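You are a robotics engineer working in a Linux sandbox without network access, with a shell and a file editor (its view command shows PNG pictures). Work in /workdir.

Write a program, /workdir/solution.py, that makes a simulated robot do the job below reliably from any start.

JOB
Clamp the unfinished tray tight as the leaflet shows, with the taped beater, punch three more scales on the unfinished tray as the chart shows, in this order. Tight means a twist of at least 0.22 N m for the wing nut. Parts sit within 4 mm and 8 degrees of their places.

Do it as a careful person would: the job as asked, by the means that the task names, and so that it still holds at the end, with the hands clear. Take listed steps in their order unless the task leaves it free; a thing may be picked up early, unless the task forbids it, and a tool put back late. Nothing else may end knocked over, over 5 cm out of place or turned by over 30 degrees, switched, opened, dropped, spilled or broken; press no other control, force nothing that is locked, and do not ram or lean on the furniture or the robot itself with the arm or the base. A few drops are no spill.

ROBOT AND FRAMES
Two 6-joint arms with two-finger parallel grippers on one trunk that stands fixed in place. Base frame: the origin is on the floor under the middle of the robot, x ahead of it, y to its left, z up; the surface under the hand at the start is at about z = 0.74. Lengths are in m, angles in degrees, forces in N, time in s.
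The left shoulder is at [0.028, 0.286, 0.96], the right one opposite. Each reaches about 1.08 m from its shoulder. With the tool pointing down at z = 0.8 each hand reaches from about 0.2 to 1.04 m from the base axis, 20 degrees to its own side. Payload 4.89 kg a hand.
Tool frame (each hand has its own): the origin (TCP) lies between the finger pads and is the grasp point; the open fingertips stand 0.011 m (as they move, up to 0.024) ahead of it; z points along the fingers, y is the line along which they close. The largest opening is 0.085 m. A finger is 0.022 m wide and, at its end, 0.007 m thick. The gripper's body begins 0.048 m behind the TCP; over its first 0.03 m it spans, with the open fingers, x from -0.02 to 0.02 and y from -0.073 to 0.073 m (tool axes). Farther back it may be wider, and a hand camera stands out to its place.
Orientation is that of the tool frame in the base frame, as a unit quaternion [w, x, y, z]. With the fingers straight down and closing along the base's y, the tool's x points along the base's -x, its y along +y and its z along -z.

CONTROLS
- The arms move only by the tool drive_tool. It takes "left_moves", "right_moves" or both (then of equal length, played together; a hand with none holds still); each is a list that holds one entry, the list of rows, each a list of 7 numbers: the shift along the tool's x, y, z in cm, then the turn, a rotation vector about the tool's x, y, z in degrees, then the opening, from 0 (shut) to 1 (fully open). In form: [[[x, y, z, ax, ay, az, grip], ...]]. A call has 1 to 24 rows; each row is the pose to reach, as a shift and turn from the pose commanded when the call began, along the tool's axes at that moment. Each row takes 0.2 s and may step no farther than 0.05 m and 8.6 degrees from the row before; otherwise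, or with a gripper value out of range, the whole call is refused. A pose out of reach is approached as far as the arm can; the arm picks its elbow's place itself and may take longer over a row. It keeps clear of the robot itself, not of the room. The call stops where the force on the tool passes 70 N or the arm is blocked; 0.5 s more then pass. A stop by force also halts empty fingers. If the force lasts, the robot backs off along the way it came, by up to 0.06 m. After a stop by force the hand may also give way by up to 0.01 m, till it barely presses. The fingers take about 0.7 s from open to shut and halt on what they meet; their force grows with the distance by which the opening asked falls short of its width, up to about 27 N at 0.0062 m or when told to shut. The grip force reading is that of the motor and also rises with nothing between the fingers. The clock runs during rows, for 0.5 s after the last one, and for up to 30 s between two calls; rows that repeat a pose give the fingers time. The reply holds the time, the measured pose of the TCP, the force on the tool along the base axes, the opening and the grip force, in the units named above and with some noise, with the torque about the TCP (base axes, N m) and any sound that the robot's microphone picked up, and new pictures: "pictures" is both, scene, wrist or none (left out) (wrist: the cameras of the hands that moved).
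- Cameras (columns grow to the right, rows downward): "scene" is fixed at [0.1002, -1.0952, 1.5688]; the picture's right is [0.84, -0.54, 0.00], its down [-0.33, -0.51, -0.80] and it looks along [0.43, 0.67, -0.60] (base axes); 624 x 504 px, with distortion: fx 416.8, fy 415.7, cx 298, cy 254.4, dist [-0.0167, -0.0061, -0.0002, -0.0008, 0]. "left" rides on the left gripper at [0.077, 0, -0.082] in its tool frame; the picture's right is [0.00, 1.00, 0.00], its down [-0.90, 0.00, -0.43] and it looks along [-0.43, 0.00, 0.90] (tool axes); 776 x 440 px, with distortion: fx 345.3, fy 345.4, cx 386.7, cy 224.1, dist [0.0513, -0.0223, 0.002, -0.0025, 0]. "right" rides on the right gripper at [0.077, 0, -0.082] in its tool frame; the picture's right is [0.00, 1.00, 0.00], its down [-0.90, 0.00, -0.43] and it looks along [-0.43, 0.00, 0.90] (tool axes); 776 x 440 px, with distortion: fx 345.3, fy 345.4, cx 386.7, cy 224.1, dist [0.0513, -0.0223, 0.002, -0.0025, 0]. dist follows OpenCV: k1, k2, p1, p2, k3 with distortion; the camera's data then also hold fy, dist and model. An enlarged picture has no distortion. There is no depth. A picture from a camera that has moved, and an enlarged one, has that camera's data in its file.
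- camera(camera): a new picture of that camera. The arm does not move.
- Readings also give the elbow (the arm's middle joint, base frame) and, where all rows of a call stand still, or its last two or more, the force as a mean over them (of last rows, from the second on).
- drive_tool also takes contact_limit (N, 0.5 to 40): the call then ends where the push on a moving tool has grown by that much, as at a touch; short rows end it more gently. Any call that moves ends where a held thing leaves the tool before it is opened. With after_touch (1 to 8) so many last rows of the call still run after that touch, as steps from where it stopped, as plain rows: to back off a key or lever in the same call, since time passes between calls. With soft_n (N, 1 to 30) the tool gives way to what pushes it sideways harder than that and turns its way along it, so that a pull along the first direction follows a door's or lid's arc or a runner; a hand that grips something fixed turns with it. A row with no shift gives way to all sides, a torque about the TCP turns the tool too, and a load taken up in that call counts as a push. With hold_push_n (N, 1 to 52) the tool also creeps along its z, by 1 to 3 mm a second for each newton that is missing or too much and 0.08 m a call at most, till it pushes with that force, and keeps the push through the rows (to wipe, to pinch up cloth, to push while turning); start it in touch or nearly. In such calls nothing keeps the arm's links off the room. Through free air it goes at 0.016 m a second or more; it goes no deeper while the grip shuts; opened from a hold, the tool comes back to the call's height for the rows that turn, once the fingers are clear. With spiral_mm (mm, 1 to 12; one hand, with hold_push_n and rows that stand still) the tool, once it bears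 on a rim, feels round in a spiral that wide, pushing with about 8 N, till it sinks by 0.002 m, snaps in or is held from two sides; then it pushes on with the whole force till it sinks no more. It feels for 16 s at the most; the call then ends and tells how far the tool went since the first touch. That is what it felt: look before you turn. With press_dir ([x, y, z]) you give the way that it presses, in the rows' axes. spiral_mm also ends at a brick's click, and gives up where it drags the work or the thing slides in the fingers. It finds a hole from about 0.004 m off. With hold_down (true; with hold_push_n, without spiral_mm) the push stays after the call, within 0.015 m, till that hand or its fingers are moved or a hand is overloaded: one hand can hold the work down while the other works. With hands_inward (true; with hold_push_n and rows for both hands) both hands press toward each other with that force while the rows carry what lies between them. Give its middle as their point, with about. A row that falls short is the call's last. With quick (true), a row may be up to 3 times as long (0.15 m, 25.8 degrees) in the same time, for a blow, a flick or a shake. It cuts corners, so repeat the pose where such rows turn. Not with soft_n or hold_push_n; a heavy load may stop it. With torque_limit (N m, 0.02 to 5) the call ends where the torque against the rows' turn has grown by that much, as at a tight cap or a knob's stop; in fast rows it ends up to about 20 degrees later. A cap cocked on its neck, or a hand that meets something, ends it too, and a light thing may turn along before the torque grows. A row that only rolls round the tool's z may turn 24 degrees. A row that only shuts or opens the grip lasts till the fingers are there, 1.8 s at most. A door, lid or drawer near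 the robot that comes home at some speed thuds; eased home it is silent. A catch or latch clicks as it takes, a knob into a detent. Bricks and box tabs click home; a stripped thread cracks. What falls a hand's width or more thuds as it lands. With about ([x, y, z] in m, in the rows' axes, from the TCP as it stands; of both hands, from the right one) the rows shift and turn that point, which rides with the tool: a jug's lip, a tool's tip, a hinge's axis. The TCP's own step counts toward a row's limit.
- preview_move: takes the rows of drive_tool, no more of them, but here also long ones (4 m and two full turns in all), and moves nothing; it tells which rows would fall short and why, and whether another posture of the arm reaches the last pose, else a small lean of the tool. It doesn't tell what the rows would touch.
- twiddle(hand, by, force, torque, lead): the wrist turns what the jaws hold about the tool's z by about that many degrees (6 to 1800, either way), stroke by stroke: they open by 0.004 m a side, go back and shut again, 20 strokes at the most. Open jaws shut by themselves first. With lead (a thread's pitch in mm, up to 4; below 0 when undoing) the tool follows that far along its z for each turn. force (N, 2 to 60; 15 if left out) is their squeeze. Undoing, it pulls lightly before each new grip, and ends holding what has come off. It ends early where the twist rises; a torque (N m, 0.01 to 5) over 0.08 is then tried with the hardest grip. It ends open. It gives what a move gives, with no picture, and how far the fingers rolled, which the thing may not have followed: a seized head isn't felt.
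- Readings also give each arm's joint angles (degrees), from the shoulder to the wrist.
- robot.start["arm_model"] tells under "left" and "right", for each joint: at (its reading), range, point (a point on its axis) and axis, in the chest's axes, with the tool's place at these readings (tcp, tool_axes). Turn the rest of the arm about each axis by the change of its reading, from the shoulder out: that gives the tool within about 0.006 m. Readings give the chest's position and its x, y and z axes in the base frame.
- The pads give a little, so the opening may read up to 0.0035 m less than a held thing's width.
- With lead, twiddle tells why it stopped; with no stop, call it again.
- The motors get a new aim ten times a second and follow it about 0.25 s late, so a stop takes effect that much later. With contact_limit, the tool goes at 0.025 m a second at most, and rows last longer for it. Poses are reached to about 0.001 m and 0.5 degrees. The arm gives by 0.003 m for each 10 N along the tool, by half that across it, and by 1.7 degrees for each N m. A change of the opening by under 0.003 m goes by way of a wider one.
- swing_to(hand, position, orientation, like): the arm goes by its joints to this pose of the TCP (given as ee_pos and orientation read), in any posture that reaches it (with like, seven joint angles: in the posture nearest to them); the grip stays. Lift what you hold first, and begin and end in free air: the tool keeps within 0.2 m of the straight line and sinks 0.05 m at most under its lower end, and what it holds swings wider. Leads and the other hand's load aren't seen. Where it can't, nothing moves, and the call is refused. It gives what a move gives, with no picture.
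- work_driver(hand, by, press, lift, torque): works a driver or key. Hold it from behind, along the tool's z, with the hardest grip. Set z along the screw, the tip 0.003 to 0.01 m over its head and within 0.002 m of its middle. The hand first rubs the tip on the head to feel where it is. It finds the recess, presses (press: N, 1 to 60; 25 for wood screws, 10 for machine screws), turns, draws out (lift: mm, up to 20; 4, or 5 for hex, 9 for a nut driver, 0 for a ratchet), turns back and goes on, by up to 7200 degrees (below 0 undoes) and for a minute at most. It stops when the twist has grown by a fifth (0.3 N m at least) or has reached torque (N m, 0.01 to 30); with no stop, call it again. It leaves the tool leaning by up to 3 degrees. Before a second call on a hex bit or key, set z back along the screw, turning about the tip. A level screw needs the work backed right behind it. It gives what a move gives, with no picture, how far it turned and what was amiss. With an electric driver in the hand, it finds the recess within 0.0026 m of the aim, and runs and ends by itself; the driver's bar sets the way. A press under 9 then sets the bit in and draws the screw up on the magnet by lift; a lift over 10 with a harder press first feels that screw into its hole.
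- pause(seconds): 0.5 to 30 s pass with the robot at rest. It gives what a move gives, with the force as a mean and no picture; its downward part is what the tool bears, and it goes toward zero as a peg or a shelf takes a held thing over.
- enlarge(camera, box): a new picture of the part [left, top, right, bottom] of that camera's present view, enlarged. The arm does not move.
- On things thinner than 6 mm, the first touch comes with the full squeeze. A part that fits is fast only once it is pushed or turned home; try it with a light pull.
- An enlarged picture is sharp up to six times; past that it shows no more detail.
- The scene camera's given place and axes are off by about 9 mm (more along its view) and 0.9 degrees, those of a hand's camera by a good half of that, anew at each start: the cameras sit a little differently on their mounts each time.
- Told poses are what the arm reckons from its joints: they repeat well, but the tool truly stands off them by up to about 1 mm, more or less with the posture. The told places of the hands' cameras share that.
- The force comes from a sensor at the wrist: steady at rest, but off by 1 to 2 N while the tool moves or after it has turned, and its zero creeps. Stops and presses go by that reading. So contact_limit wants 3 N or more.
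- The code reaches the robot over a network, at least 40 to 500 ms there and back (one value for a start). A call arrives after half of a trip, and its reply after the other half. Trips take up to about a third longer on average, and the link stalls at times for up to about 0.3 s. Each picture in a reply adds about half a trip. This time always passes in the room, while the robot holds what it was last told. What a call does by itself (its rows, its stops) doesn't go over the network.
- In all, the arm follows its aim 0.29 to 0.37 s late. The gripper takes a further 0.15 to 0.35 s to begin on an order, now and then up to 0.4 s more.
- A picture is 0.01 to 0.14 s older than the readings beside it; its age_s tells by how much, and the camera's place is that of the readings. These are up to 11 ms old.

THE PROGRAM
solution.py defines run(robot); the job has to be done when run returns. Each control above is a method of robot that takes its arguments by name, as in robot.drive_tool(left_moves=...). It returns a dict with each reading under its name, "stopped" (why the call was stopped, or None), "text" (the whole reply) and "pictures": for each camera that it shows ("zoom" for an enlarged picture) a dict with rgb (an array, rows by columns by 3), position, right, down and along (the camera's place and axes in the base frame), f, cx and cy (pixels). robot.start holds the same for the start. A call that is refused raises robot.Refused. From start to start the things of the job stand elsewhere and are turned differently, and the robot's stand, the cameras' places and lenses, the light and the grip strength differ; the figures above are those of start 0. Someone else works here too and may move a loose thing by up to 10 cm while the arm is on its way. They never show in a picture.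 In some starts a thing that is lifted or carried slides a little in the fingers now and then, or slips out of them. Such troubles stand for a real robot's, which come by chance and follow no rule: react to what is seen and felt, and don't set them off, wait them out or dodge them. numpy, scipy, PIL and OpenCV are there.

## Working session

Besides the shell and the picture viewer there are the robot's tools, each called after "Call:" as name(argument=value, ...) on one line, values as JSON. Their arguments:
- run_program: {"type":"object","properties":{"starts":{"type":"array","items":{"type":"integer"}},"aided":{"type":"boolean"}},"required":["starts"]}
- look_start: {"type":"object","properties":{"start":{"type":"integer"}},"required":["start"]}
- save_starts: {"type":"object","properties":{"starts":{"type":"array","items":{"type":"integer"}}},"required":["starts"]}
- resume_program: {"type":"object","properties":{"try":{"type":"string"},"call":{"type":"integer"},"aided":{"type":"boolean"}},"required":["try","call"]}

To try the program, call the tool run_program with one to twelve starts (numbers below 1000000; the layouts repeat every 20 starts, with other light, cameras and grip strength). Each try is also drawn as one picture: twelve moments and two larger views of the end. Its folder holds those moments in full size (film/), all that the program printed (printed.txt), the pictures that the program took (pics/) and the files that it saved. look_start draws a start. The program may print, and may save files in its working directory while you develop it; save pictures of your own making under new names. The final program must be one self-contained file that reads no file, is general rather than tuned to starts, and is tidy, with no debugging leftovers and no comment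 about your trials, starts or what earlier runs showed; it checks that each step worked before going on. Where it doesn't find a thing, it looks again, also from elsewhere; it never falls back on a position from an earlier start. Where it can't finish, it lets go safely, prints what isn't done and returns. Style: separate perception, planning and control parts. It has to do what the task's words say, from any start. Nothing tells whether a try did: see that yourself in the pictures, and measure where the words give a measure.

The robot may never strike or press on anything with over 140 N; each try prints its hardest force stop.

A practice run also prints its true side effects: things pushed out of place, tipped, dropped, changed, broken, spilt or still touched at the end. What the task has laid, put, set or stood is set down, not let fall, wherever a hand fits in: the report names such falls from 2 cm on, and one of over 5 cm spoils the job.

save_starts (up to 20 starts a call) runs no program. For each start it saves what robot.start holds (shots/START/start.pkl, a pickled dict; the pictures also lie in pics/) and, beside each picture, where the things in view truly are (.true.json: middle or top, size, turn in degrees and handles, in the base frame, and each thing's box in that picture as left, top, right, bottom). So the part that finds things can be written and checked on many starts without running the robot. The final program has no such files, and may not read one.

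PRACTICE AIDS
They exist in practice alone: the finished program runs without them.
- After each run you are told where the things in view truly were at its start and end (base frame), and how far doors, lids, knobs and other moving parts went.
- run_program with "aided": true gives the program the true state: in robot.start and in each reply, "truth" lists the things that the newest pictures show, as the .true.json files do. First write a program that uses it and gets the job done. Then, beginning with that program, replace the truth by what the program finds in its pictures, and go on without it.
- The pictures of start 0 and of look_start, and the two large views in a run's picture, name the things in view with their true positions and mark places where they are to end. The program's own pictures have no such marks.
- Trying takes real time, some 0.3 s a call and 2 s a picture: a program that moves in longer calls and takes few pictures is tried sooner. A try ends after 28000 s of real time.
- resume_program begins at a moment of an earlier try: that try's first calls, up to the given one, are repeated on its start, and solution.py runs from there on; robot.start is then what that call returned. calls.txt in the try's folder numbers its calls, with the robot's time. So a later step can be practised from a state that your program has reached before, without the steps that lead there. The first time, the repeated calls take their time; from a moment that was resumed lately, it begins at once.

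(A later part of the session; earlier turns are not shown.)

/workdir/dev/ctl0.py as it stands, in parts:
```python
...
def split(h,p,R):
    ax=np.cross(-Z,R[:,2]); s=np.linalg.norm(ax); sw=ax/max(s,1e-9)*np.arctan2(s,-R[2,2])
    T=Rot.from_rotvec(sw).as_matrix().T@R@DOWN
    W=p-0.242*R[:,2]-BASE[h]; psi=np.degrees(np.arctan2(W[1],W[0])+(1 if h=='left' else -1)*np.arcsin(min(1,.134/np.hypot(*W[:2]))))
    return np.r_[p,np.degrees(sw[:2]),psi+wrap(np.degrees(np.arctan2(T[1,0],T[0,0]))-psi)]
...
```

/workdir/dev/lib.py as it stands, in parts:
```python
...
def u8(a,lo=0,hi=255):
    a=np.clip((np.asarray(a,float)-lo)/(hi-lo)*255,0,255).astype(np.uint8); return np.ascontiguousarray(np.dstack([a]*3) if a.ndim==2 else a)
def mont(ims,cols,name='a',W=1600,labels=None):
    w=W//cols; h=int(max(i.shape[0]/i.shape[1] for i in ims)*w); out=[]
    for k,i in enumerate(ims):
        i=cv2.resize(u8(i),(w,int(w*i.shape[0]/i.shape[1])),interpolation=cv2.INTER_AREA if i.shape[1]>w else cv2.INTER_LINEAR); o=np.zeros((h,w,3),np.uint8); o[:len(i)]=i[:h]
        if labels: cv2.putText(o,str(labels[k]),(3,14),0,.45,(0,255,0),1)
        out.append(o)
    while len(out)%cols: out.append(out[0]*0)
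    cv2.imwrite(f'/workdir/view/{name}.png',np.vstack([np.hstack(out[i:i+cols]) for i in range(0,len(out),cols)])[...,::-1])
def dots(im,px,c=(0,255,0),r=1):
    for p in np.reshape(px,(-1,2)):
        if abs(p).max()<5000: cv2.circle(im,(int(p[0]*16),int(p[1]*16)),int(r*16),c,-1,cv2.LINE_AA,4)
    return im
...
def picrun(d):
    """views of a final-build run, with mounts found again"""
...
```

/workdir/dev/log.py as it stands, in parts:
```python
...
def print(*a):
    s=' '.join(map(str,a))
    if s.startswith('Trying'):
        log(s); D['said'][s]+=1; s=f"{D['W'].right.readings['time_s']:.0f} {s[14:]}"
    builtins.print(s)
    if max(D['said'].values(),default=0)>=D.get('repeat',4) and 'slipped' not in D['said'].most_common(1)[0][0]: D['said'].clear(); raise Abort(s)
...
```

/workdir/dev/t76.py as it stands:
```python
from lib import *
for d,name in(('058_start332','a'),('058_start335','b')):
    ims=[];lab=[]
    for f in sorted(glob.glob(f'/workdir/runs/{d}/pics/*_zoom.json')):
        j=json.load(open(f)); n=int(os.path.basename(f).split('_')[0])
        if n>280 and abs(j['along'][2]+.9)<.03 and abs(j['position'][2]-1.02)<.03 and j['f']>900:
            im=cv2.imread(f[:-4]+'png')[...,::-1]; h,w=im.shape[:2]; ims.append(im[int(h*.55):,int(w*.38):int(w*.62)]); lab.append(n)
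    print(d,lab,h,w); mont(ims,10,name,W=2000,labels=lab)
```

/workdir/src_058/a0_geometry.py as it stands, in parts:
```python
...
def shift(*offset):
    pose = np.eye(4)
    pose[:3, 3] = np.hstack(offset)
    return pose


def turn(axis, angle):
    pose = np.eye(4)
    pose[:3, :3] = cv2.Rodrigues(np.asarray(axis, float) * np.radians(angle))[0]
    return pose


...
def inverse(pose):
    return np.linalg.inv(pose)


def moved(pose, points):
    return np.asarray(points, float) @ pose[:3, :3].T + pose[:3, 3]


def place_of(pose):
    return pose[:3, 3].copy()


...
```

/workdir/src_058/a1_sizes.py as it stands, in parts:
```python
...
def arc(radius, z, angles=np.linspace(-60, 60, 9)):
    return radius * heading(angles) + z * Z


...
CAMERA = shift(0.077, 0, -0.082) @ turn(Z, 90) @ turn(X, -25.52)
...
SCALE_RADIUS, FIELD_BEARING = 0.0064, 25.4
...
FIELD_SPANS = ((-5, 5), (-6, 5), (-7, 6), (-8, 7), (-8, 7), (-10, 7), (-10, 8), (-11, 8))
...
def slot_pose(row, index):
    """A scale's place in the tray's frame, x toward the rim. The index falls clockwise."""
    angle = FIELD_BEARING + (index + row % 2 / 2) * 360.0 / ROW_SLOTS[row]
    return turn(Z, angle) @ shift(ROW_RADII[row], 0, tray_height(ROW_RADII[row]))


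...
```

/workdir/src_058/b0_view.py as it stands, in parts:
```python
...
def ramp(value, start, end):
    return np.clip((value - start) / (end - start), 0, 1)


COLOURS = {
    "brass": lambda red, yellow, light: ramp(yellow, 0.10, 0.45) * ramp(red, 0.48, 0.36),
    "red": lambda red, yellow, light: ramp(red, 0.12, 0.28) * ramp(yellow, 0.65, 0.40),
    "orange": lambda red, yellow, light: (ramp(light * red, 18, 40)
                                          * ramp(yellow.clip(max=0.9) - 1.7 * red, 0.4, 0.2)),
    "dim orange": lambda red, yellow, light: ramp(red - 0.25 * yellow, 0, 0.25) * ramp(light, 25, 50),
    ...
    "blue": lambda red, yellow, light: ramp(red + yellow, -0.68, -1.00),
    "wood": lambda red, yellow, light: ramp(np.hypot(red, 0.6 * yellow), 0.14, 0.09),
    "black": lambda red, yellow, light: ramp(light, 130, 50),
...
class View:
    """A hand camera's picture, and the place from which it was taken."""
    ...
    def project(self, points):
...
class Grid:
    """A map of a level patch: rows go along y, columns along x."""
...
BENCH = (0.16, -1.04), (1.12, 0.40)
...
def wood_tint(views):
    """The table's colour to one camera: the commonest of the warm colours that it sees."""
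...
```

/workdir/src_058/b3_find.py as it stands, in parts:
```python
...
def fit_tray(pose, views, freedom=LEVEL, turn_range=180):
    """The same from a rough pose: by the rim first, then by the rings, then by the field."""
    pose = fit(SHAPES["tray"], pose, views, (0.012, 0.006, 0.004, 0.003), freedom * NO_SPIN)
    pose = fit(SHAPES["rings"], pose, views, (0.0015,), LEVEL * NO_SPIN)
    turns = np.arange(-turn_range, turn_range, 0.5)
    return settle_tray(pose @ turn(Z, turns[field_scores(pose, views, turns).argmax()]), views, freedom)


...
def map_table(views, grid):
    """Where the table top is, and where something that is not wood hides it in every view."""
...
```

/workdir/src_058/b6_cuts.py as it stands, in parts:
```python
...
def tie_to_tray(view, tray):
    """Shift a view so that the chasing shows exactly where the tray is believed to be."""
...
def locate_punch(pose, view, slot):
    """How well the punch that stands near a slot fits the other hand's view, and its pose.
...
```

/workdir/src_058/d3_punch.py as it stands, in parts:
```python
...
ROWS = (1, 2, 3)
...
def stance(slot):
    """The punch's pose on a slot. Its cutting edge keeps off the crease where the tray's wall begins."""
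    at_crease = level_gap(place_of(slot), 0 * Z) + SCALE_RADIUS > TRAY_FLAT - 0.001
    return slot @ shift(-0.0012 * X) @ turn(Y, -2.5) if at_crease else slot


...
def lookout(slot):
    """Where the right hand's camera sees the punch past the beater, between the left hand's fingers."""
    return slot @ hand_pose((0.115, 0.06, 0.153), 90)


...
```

View /workdir/view/c.png

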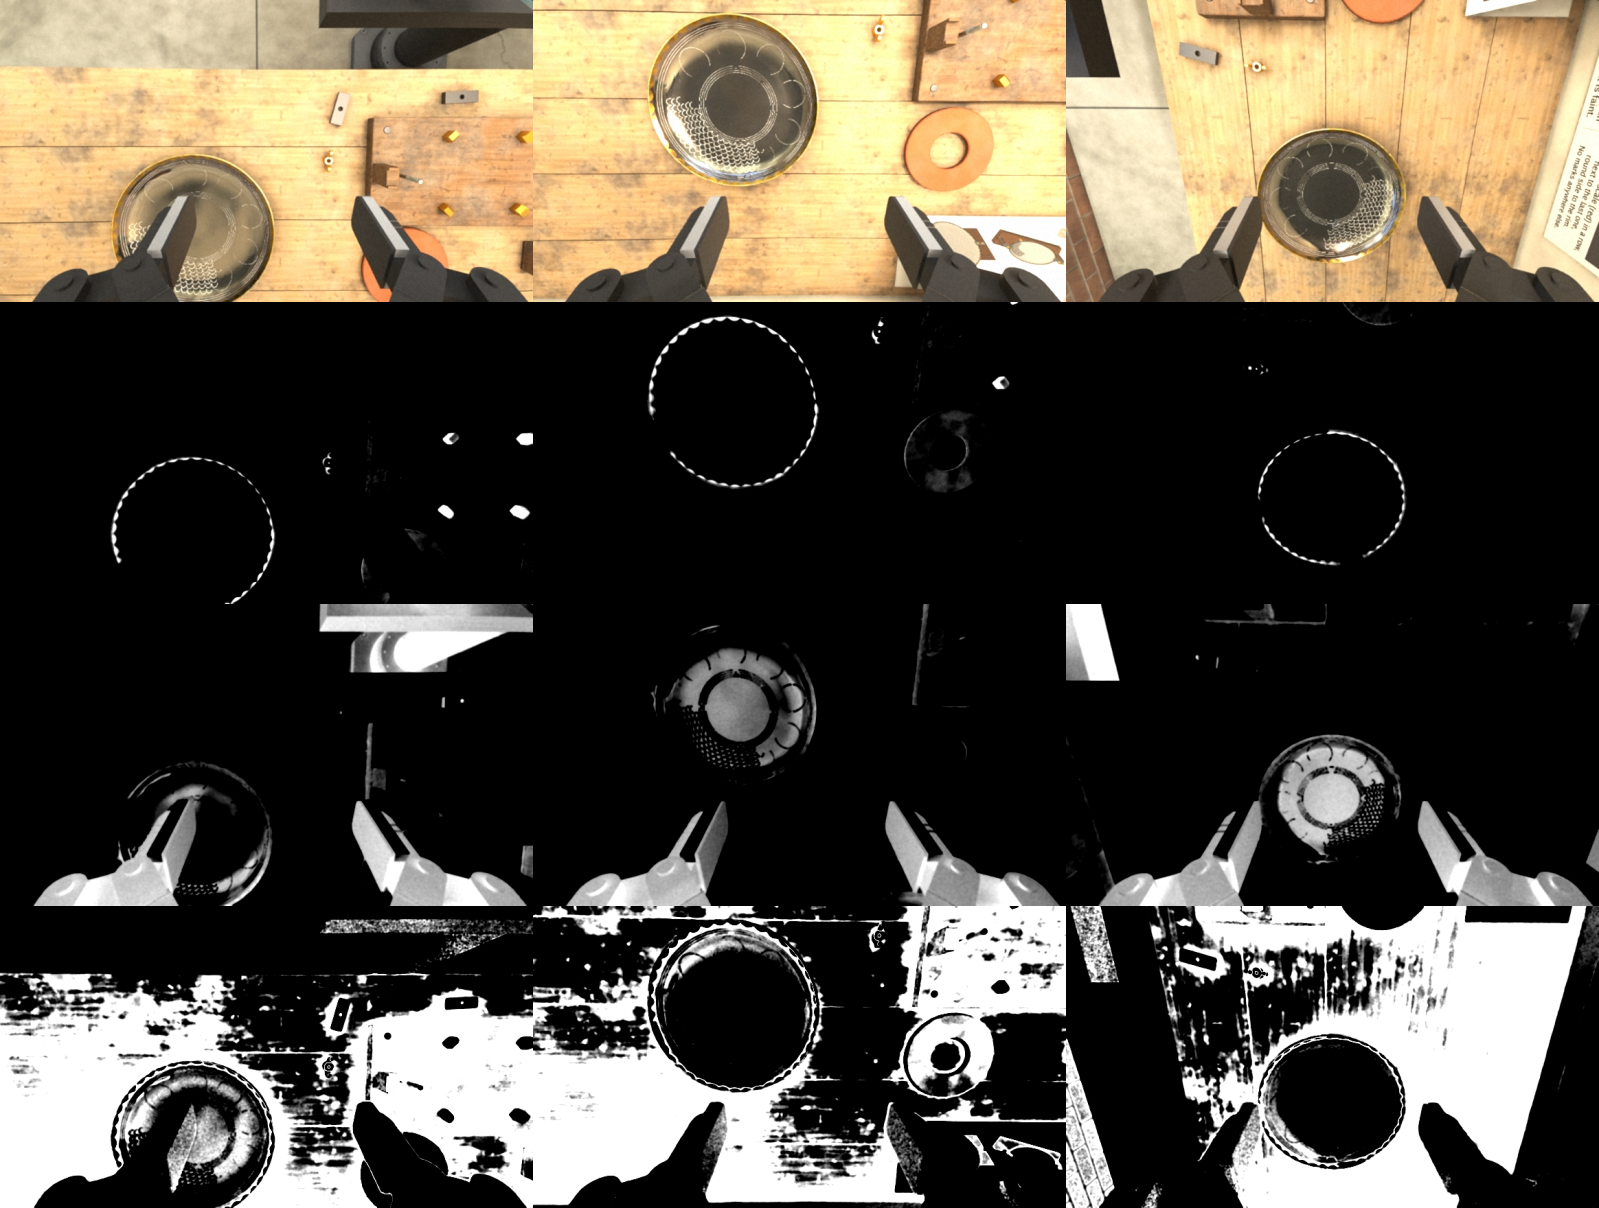

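```bash
cd /workdir/dev && export OMP_NUM_THREADS=1 && sed -i "s/j\['f'\]>900/j['f']>700/" t76.py && python t76.py; cat > t78.py <<'E'
from lib import *
old=COLOURS['wood']
new=lambda red, yellow, light: ramp(np.hypot(np.where(light > 245, red.clip(0), red), 0.6 * yellow), 0.14, 0.09)
def sv(d):
    V={}
    for s,k in(('left',2),('right',8)):
        V[s]=[]
        for f in sorted(glob.glob(f'{d}/pics/*_{s}.json'))[1:k+1]:
            j=json.load(open(f)); j['rgb']=cv2.imread(f[:-4]+'png')[...,::-1]
            R=Rotation.from_matrix(np.c_[j['right'],j['down'],j['along']]).as_matrix()@CAMERA[:3,:3].T
            V[s].append(View(j,np.array(j['position'])-R@CAMERA[:3,3],.085))
        w=wood_tint(V[s])
        for v in V[s]: v.wood=w
    return V['left']+V['right']
g=Grid(*BENCH,.005)
if __name__=='__main__':
  for d in sorted(glob.glob('/workdir/runs/05[78]_start*')):
    vs=sv(d); o=[d[-3:]]
    for c in(old,new):
        COLOURS['wood']=c
        for v in vs: v.maps={}
        top,hid=map_table(vs,g); o+=[g.xy[top].min(0).round(3),g.xy[top].max(0).round(3),(hid&top).sum(),'|']
    print(*o,vs[-1].wood.round(2),flush=True)
E
timeout 60 python t78.py; grep -n "def wood_tint" -A12 ../src/b0_view.py; grep -n "def vacant" -A10 ../src/b4_bench.py
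```

```text
058_start332 [299, 321, 331, 384, 389, 396, 403, 409, 414, 447, 454, 459, 464, 470, 475, 480, 487, 505, 510, 515, 539, 544, 549, 554, 570, 578, 585] 443 776
058_start335 [286, 352, 357, 362, 369, 377, 394, 401, 408, 425, 432, 440, 446, 451, 456, 490, 495, 502, 508, 513, 518, 523, 528] 443 776
312 [ 0.345 -1.04 ] [1.115 0.265] 6789 | [ 0.345 -1.04 ] [1.115 0.265] 6789 | [0.24 0.41]
313 [ 0.24 -1.04] [1.035 0.21 ] 6981 | [ 0.24 -1.04] [1.035 0.21 ] 6978 | [0.23 0.41]
314 [ 0.24 -1.04] [1.04  0.175] 6761 | [ 0.24 -1.04] [1.04  0.175] 6761 | [0.17 0.33]
315 [ 0.3  -1.04] [1.085 0.215] 6973 | [ 0.3  -1.04] [1.085 0.215] 6970 | [0.31 0.44]
316 [ 0.245 -1.04 ] [1.045 0.215] 7309 | [ 0.245 -1.04 ] [1.045 0.215] 7294 | [0.21 0.32]
317 [ 0.245 -1.04 ] [1.045 0.215] 5857 | [ 0.245 -1.04 ] [1.045 0.215] 5843 | [0.28 0.4 ]
318 [ 0.3  -1.04] [1.095 0.265] 6476 | [ 0.3  -1.04] [1.095 0.265] 6467 | [0.27 0.43]
319 [ 0.25 -1.04] [1.04 0.26] 6905 | [ 0.25 -1.04] [1.04 0.26] 6905 | [0.23 0.37]
320 [ 0.245 -1.04 ] [1.035 0.215] 7151 | [ 0.245 -1.04 ] [1.035 0.215] 7149 | [0.3  0.47]
321 [ 0.245 -1.04 ] [1.04  0.115] 7220 | [ 0.245 -1.04 ] [1.04  0.115] 7217 | [0.29 0.45]
322 [ 0.29 -1.04] [1.095 0.265] 6782 | [ 0.29 -1.04] [1.095 0.265] 6778 | [0.24 0.4 ]
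323 [ 0.345 -1.04 ] [1.115 0.165] 6619 | [ 0.345 -1.04 ] [1.115 0.165] 6612 | [0.24 0.41]
324 [ 0.25 -1.04] [1.04  0.175] 7400 | [ 0.25 -1.04] [1.04  0.175] 7400 | [0.29 0.45]
325 [ 0.295 -1.04 ] [1.1   0.175] 7164 | [ 0.295 -1.04 ] [1.1   0.175] 7147 | [0.26 0.35]
326 [ 0.2  -1.04] [0.995 0.27 ] 7127 | [ 0.2  -1.04] [0.995 0.27 ] 7123 | [0.29 0.44]
327 [ 0.245 -1.04 ] [1.05  0.275] 7094 | [ 0.245 -1.04 ] [1.05  0.275] 7094 | [0.24 0.4 ]
328 [ 0.245 -1.04 ] [1.04  0.215] 7062 | [ 0.245 -1.04 ] [1.04  0.215] 7058 | [0.25 0.39]
329 [ 0.355 -1.04 ] [1.115 0.22 ] 5983 | [ 0.355 -1.04 ] [1.115 0.22 ] 5983 | [0.21 0.37]
330 [ 0.245 -1.04 ] [1.05 0.12] 6831 | [ 0.245 -1.04 ] [1.05 0.12] 6830 | [0.23 0.42]
331 [ 0.315 -0.48 ] [1.03 0.11] 3472 | [ 0.25 -1.04] [1.03 0.11] 5949 | [0.24 0.39]
332 [ 0.35 -1.04] [1.115 0.265] 6301 | [ 0.35 -1.04] [1.115 0.265] 6301 | [0.27 0.38]
333 [ 0.245 -1.04 ] [1.05  0.215] 7210 | [ 0.245 -1.04 ] [1.05  0.215] 7199 | [0.27 0.39]
334 [ 0.24 -1.04] [1.05  0.165] 7021 | [ 0.24 -1.04] [1.05  0.165] 7021 | [0.14 0.32]
335 [ 0.285 -1.04 ] [1.11 0.22] 7234 | [ 0.285 -1.04 ] [1.11 0.22] 7234 | [0.25 0.38]
169:def wood_tint(views):
170-    """The table's colour to one camera: the commonest of the warm colours that it sees."""
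171-    tints = np.vstack([view.tint()[view.clear > 0][::7] for view in views])
172-    warmth = tints.sum(1)
173-    tints = tints[warmth > np.percentile(warmth, 93) - 0.2]
174-    counts, reds, yellows = np.histogram2d(*tints.T, bins=np.arange(-0.2, 1.2, 0.01))
175-    i, j = np.unravel_index(blur(counts, 2.0).argmax(), counts.shape)
176-    return np.array([reds[i], yellows[j]]) + 0.005
177-
178-
179-def calibrate(views_by_side):
180-    """Each camera's offset on its mount: the one with which all views agree on the wood's grain."""
181-    sides = list(views_by_side)
144:    def vacant(self, points, without=()):
145-        """Which of these points are over the table and in no known thing."""
146-        flat = [thing for thing in self.things if thing.kind in ROUND or thing.lost]
147-        return ((points[:, 2] > self.ground(points[:, :2], without)) & (self.from_edge(points) > 0)
148-                & (self.gaps(points, (*flat, *without)) > 0) & (points[:, 0] < self.front(points[:, 1])))
149-
150-    def over_tray(self, points):
151-        """Which of these points are in the tray or higher than its rim, so that it cannot hide them."""
152-        x, y, z = moved(inverse(self.one("tray").pose), points).T
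153-        return (z > tray_height(np.hypot(x, y))) | self.one("tray").lost
154-
```

View /workdir/view/b.png

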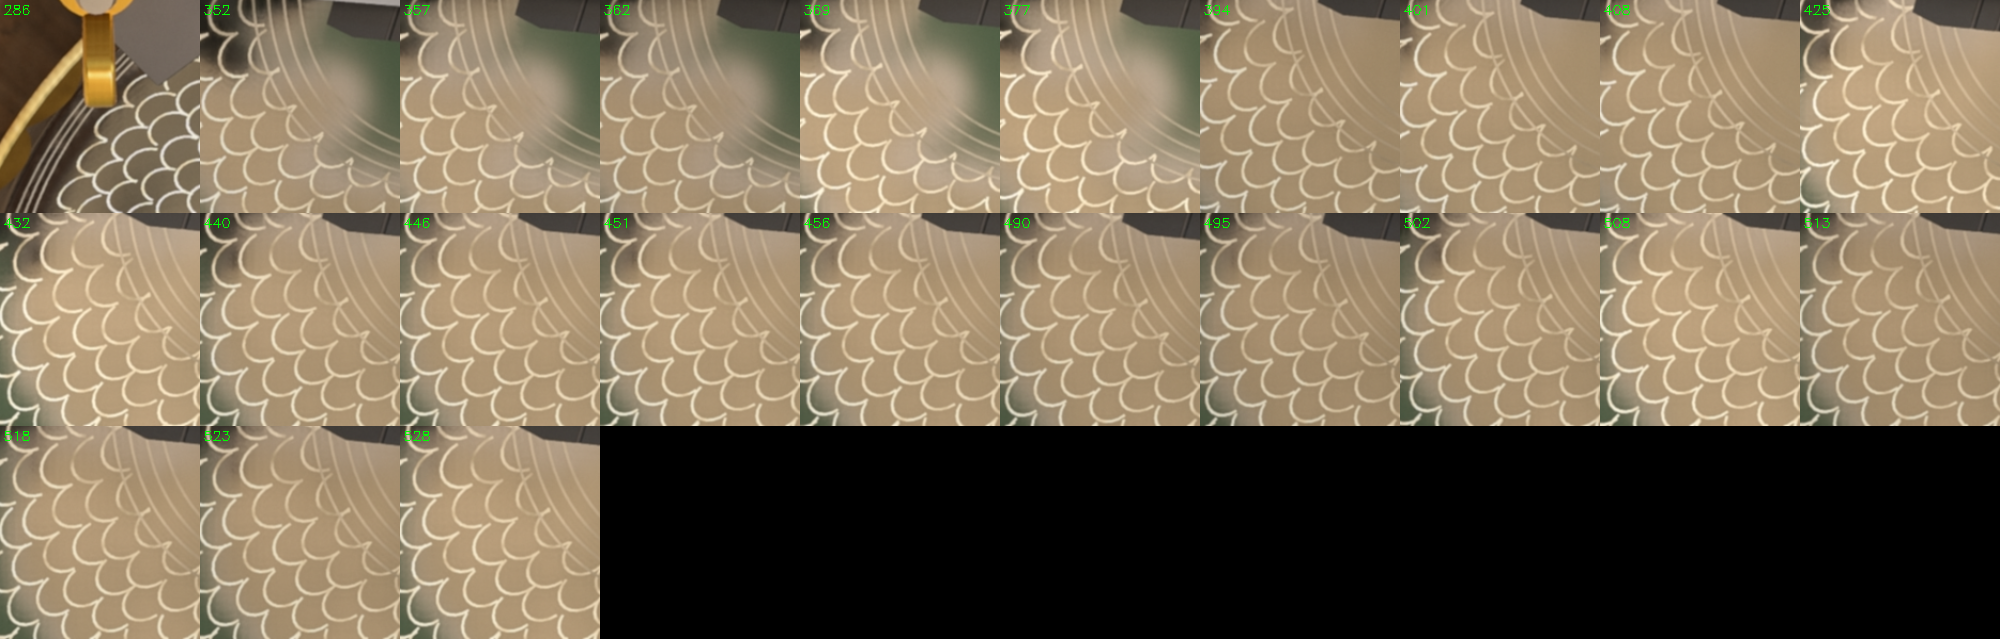

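View /workdir/view/a.png

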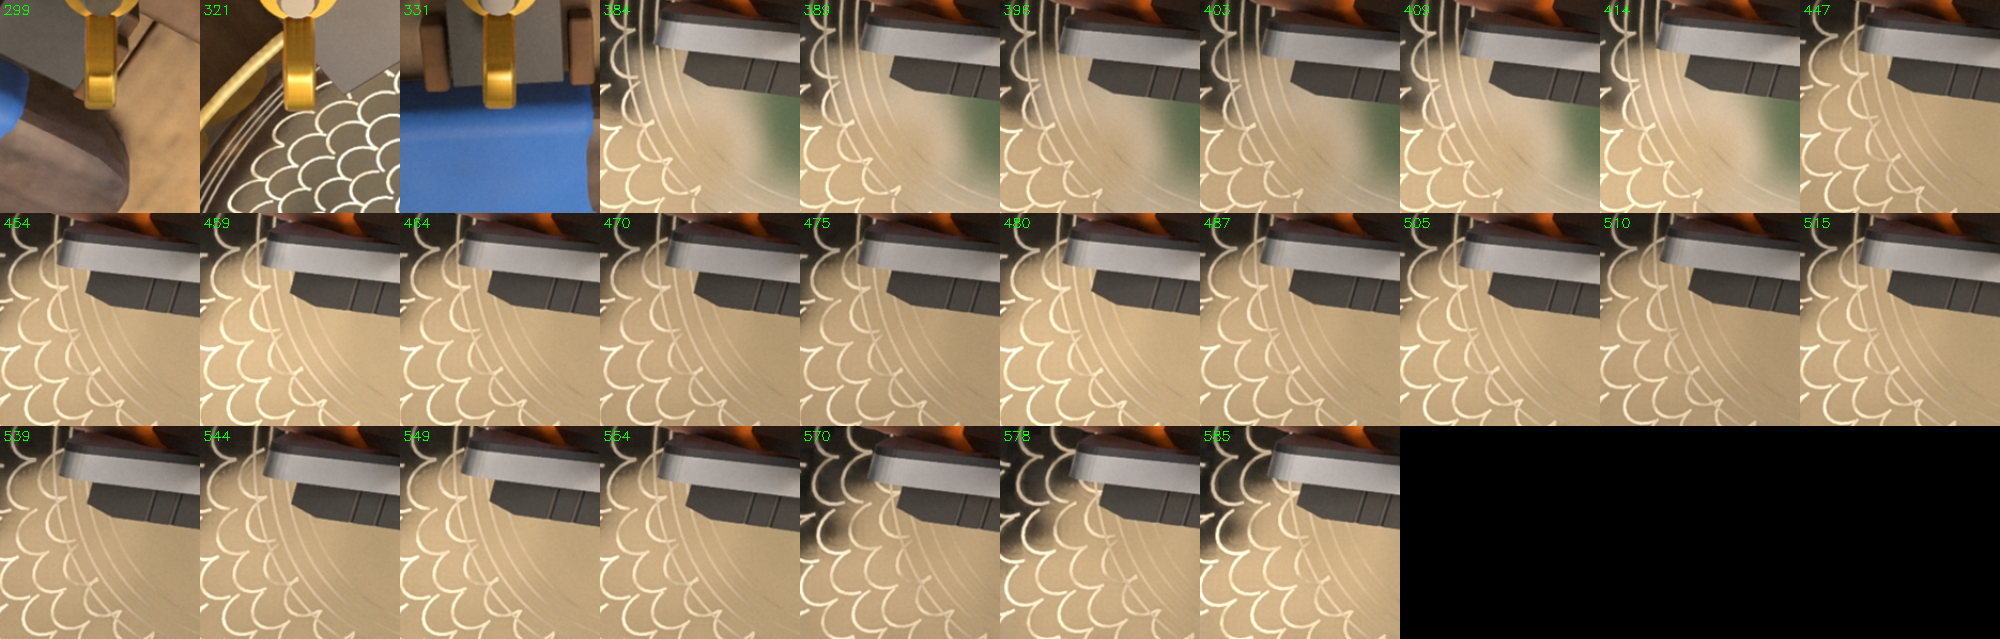

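```bash
cd /workdir && export OMP_NUM_THREADS=1 && python - <<'E'
p='src/b0_view.py'; s=open(p).read()
s=s.replace('''    "wood": lambda red, yellow, light: ramp(np.hypot(red, 0.6 * yellow), 0.14, 0.09),''','''    "wood": lambda red, yellow, light: ramp(np.hypot(unclipped(red, light), 0.6 * yellow), 0.14, 0.09),''')
s=s.replace('''COLOURS = {''','''def unclipped(red, light):
    """Where the picture's red is overexposed, a lack of redness tells nothing."""
    return np.where(light > 245, red.clip(0), red)


COLOURS = {''')
open(p,'w').write(s)
E
cd dev; cat > t79.py <<'E'
from lib import *
def looks(d):
    b,V=picrun(d)
    Z_=[(int(os.path.basename(f).split('_')[0]),json.load(open(f))) for f in sorted(glob.glob(f'/workdir/runs/{d}/pics/*_zoom.json'))]
    T=fit_tray(b.board@shift(0,0,.044)@turn(Z,-90),[V(n) for n,_ in Z_[-2:]])[1]
    S=[T@stance(slot_pose(r,FIELD_SPANS[r][0]-1)) for r in ROWS]; prev=None
    for n,j in Z_:
        e=[np.linalg.norm(place_of(lookout(s)@CAMERA)-j['position']) for s in S]; k=int(np.argmin(e))
        if e[k]<.012 and j['f']>600:
            v=V(n,.028); tie_to_tray(v,T); yield n,k,S[k],v,(prev==n-1)
        prev=n
if __name__=='__main__':
  for d,name,row in(('058_start332','a',0),('058_start335','b',1)):
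    ims=[];lab=[]
    for n,k,slot,v,after in looks(d):
        s,p=locate_punch(slot,v,slot); e=inverse(slot)@p
        c=v.project(moved(slot,np.array([.003,0,.008]))); im=cv2.resize(cv2.getRectSubPix(u8(v.rgb),(80,80),tuple(map(float,c))),None,fx=4,fy=4,interpolation=cv2.INTER_CUBIC)
        dots(im,(v.project(moved(p,arc(SCALE_RADIUS,0,np.linspace(-80,80,5))))-c)*4+159.5,(0,255,0),1.5)
        ims.append(im); lab.append(f'{n} r{k} {"A" if after else ""} {e[0,3]*1e3:.1f} {e[1,3]*1e3:.1f} p{np.degrees(e[0,2]):.1f} s{s:.2f}')
    print(d,*lab,sep='\n'); mont(ims,7,name,W=2100,labels=lab)
E
python t79.py
```

```text
058_start332
384 r0  4.0 -0.9 p-2.5 s0.72
389 r0  -0.1 0.0 p-0.2 s0.67
396 r0 A -0.2 0.3 p-0.2 s0.66
403 r0 A 1.9 0.4 p-1.6 s0.68
409 r0  -1.6 0.8 p0.9 s0.63
414 r0  0.3 -0.5 p0.2 s0.65
447 r1  -0.1 0.0 p0.2 s0.61
454 r1 A -0.0 0.2 p0.1 s0.58
459 r1  -1.0 0.4 p0.8 s0.52
464 r1  0.1 0.1 p0.1 s0.58
470 r1  -2.9 0.5 p1.4 s0.56
475 r1  2.7 -0.2 p-1.4 s0.58
480 r1  -0.6 -0.1 p0.4 s0.56
487 r1 A -1.1 0.0 p0.6 s0.55
505 r1  -0.7 0.2 p0.0 s0.59
510 r1  -1.5 -0.3 p0.7 s0.54
515 r1  -0.3 -0.1 p-0.1 s0.55
539 r1 A 1.5 0.0 p-1.1 s0.56
544 r1  -1.3 0.3 p0.3 s0.57
549 r1  -1.4 -0.4 p0.7 s0.52
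554 r1  0.6 0.5 p-0.6 s0.57
570 r2  0.6 0.5 p-0.9 s0.54
578 r2 A 0.9 0.3 p-1.0 s0.55
585 r2 A 0.8 0.1 p-1.1 s0.57
058_start335
352 r0  2.4 1.7 p-3.7 s0.72
357 r0  0.6 0.4 p-0.1 s0.74
362 r0  0.4 0.2 p-0.1 s0.67
369 r0 A 0.7 -0.1 p-0.2 s0.72
377 r0 A 0.8 0.1 p-0.5 s0.74
394 r1  -0.2 -0.1 p0.1 s0.68
401 r1 A -0.2 -0.5 p-0.1 s0.70
408 r1 A 0.2 0.0 p-0.3 s0.70
425 r2  0.3 0.2 p-0.4 s0.69
432 r2 A 1.0 0.2 p-1.2 s0.70
440 r2 A 1.2 0.0 p-1.3 s0.67
446 r2  1.2 0.1 p-0.5 s0.69
451 r2  -0.7 -0.4 p0.0 s0.67
456 r2  -0.3 0.2 p-0.0 s0.69
490 r2  -0.2 0.5 p-0.2 s0.65
495 r2  -0.5 0.7 p-0.2 s0.65
502 r2 A 2.2 0.2 p-2.2 s0.68
508 r2  -2.6 0.1 p1.2 s0.68
513 r2  -0.1 0.4 p-0.3 s0.65
518 r2  -2.1 0.0 p0.9 s0.67
523 r2  1.6 0.1 p-1.5 s0.67
528 r2  -0.3 0.1 p0.2 s0.65
```

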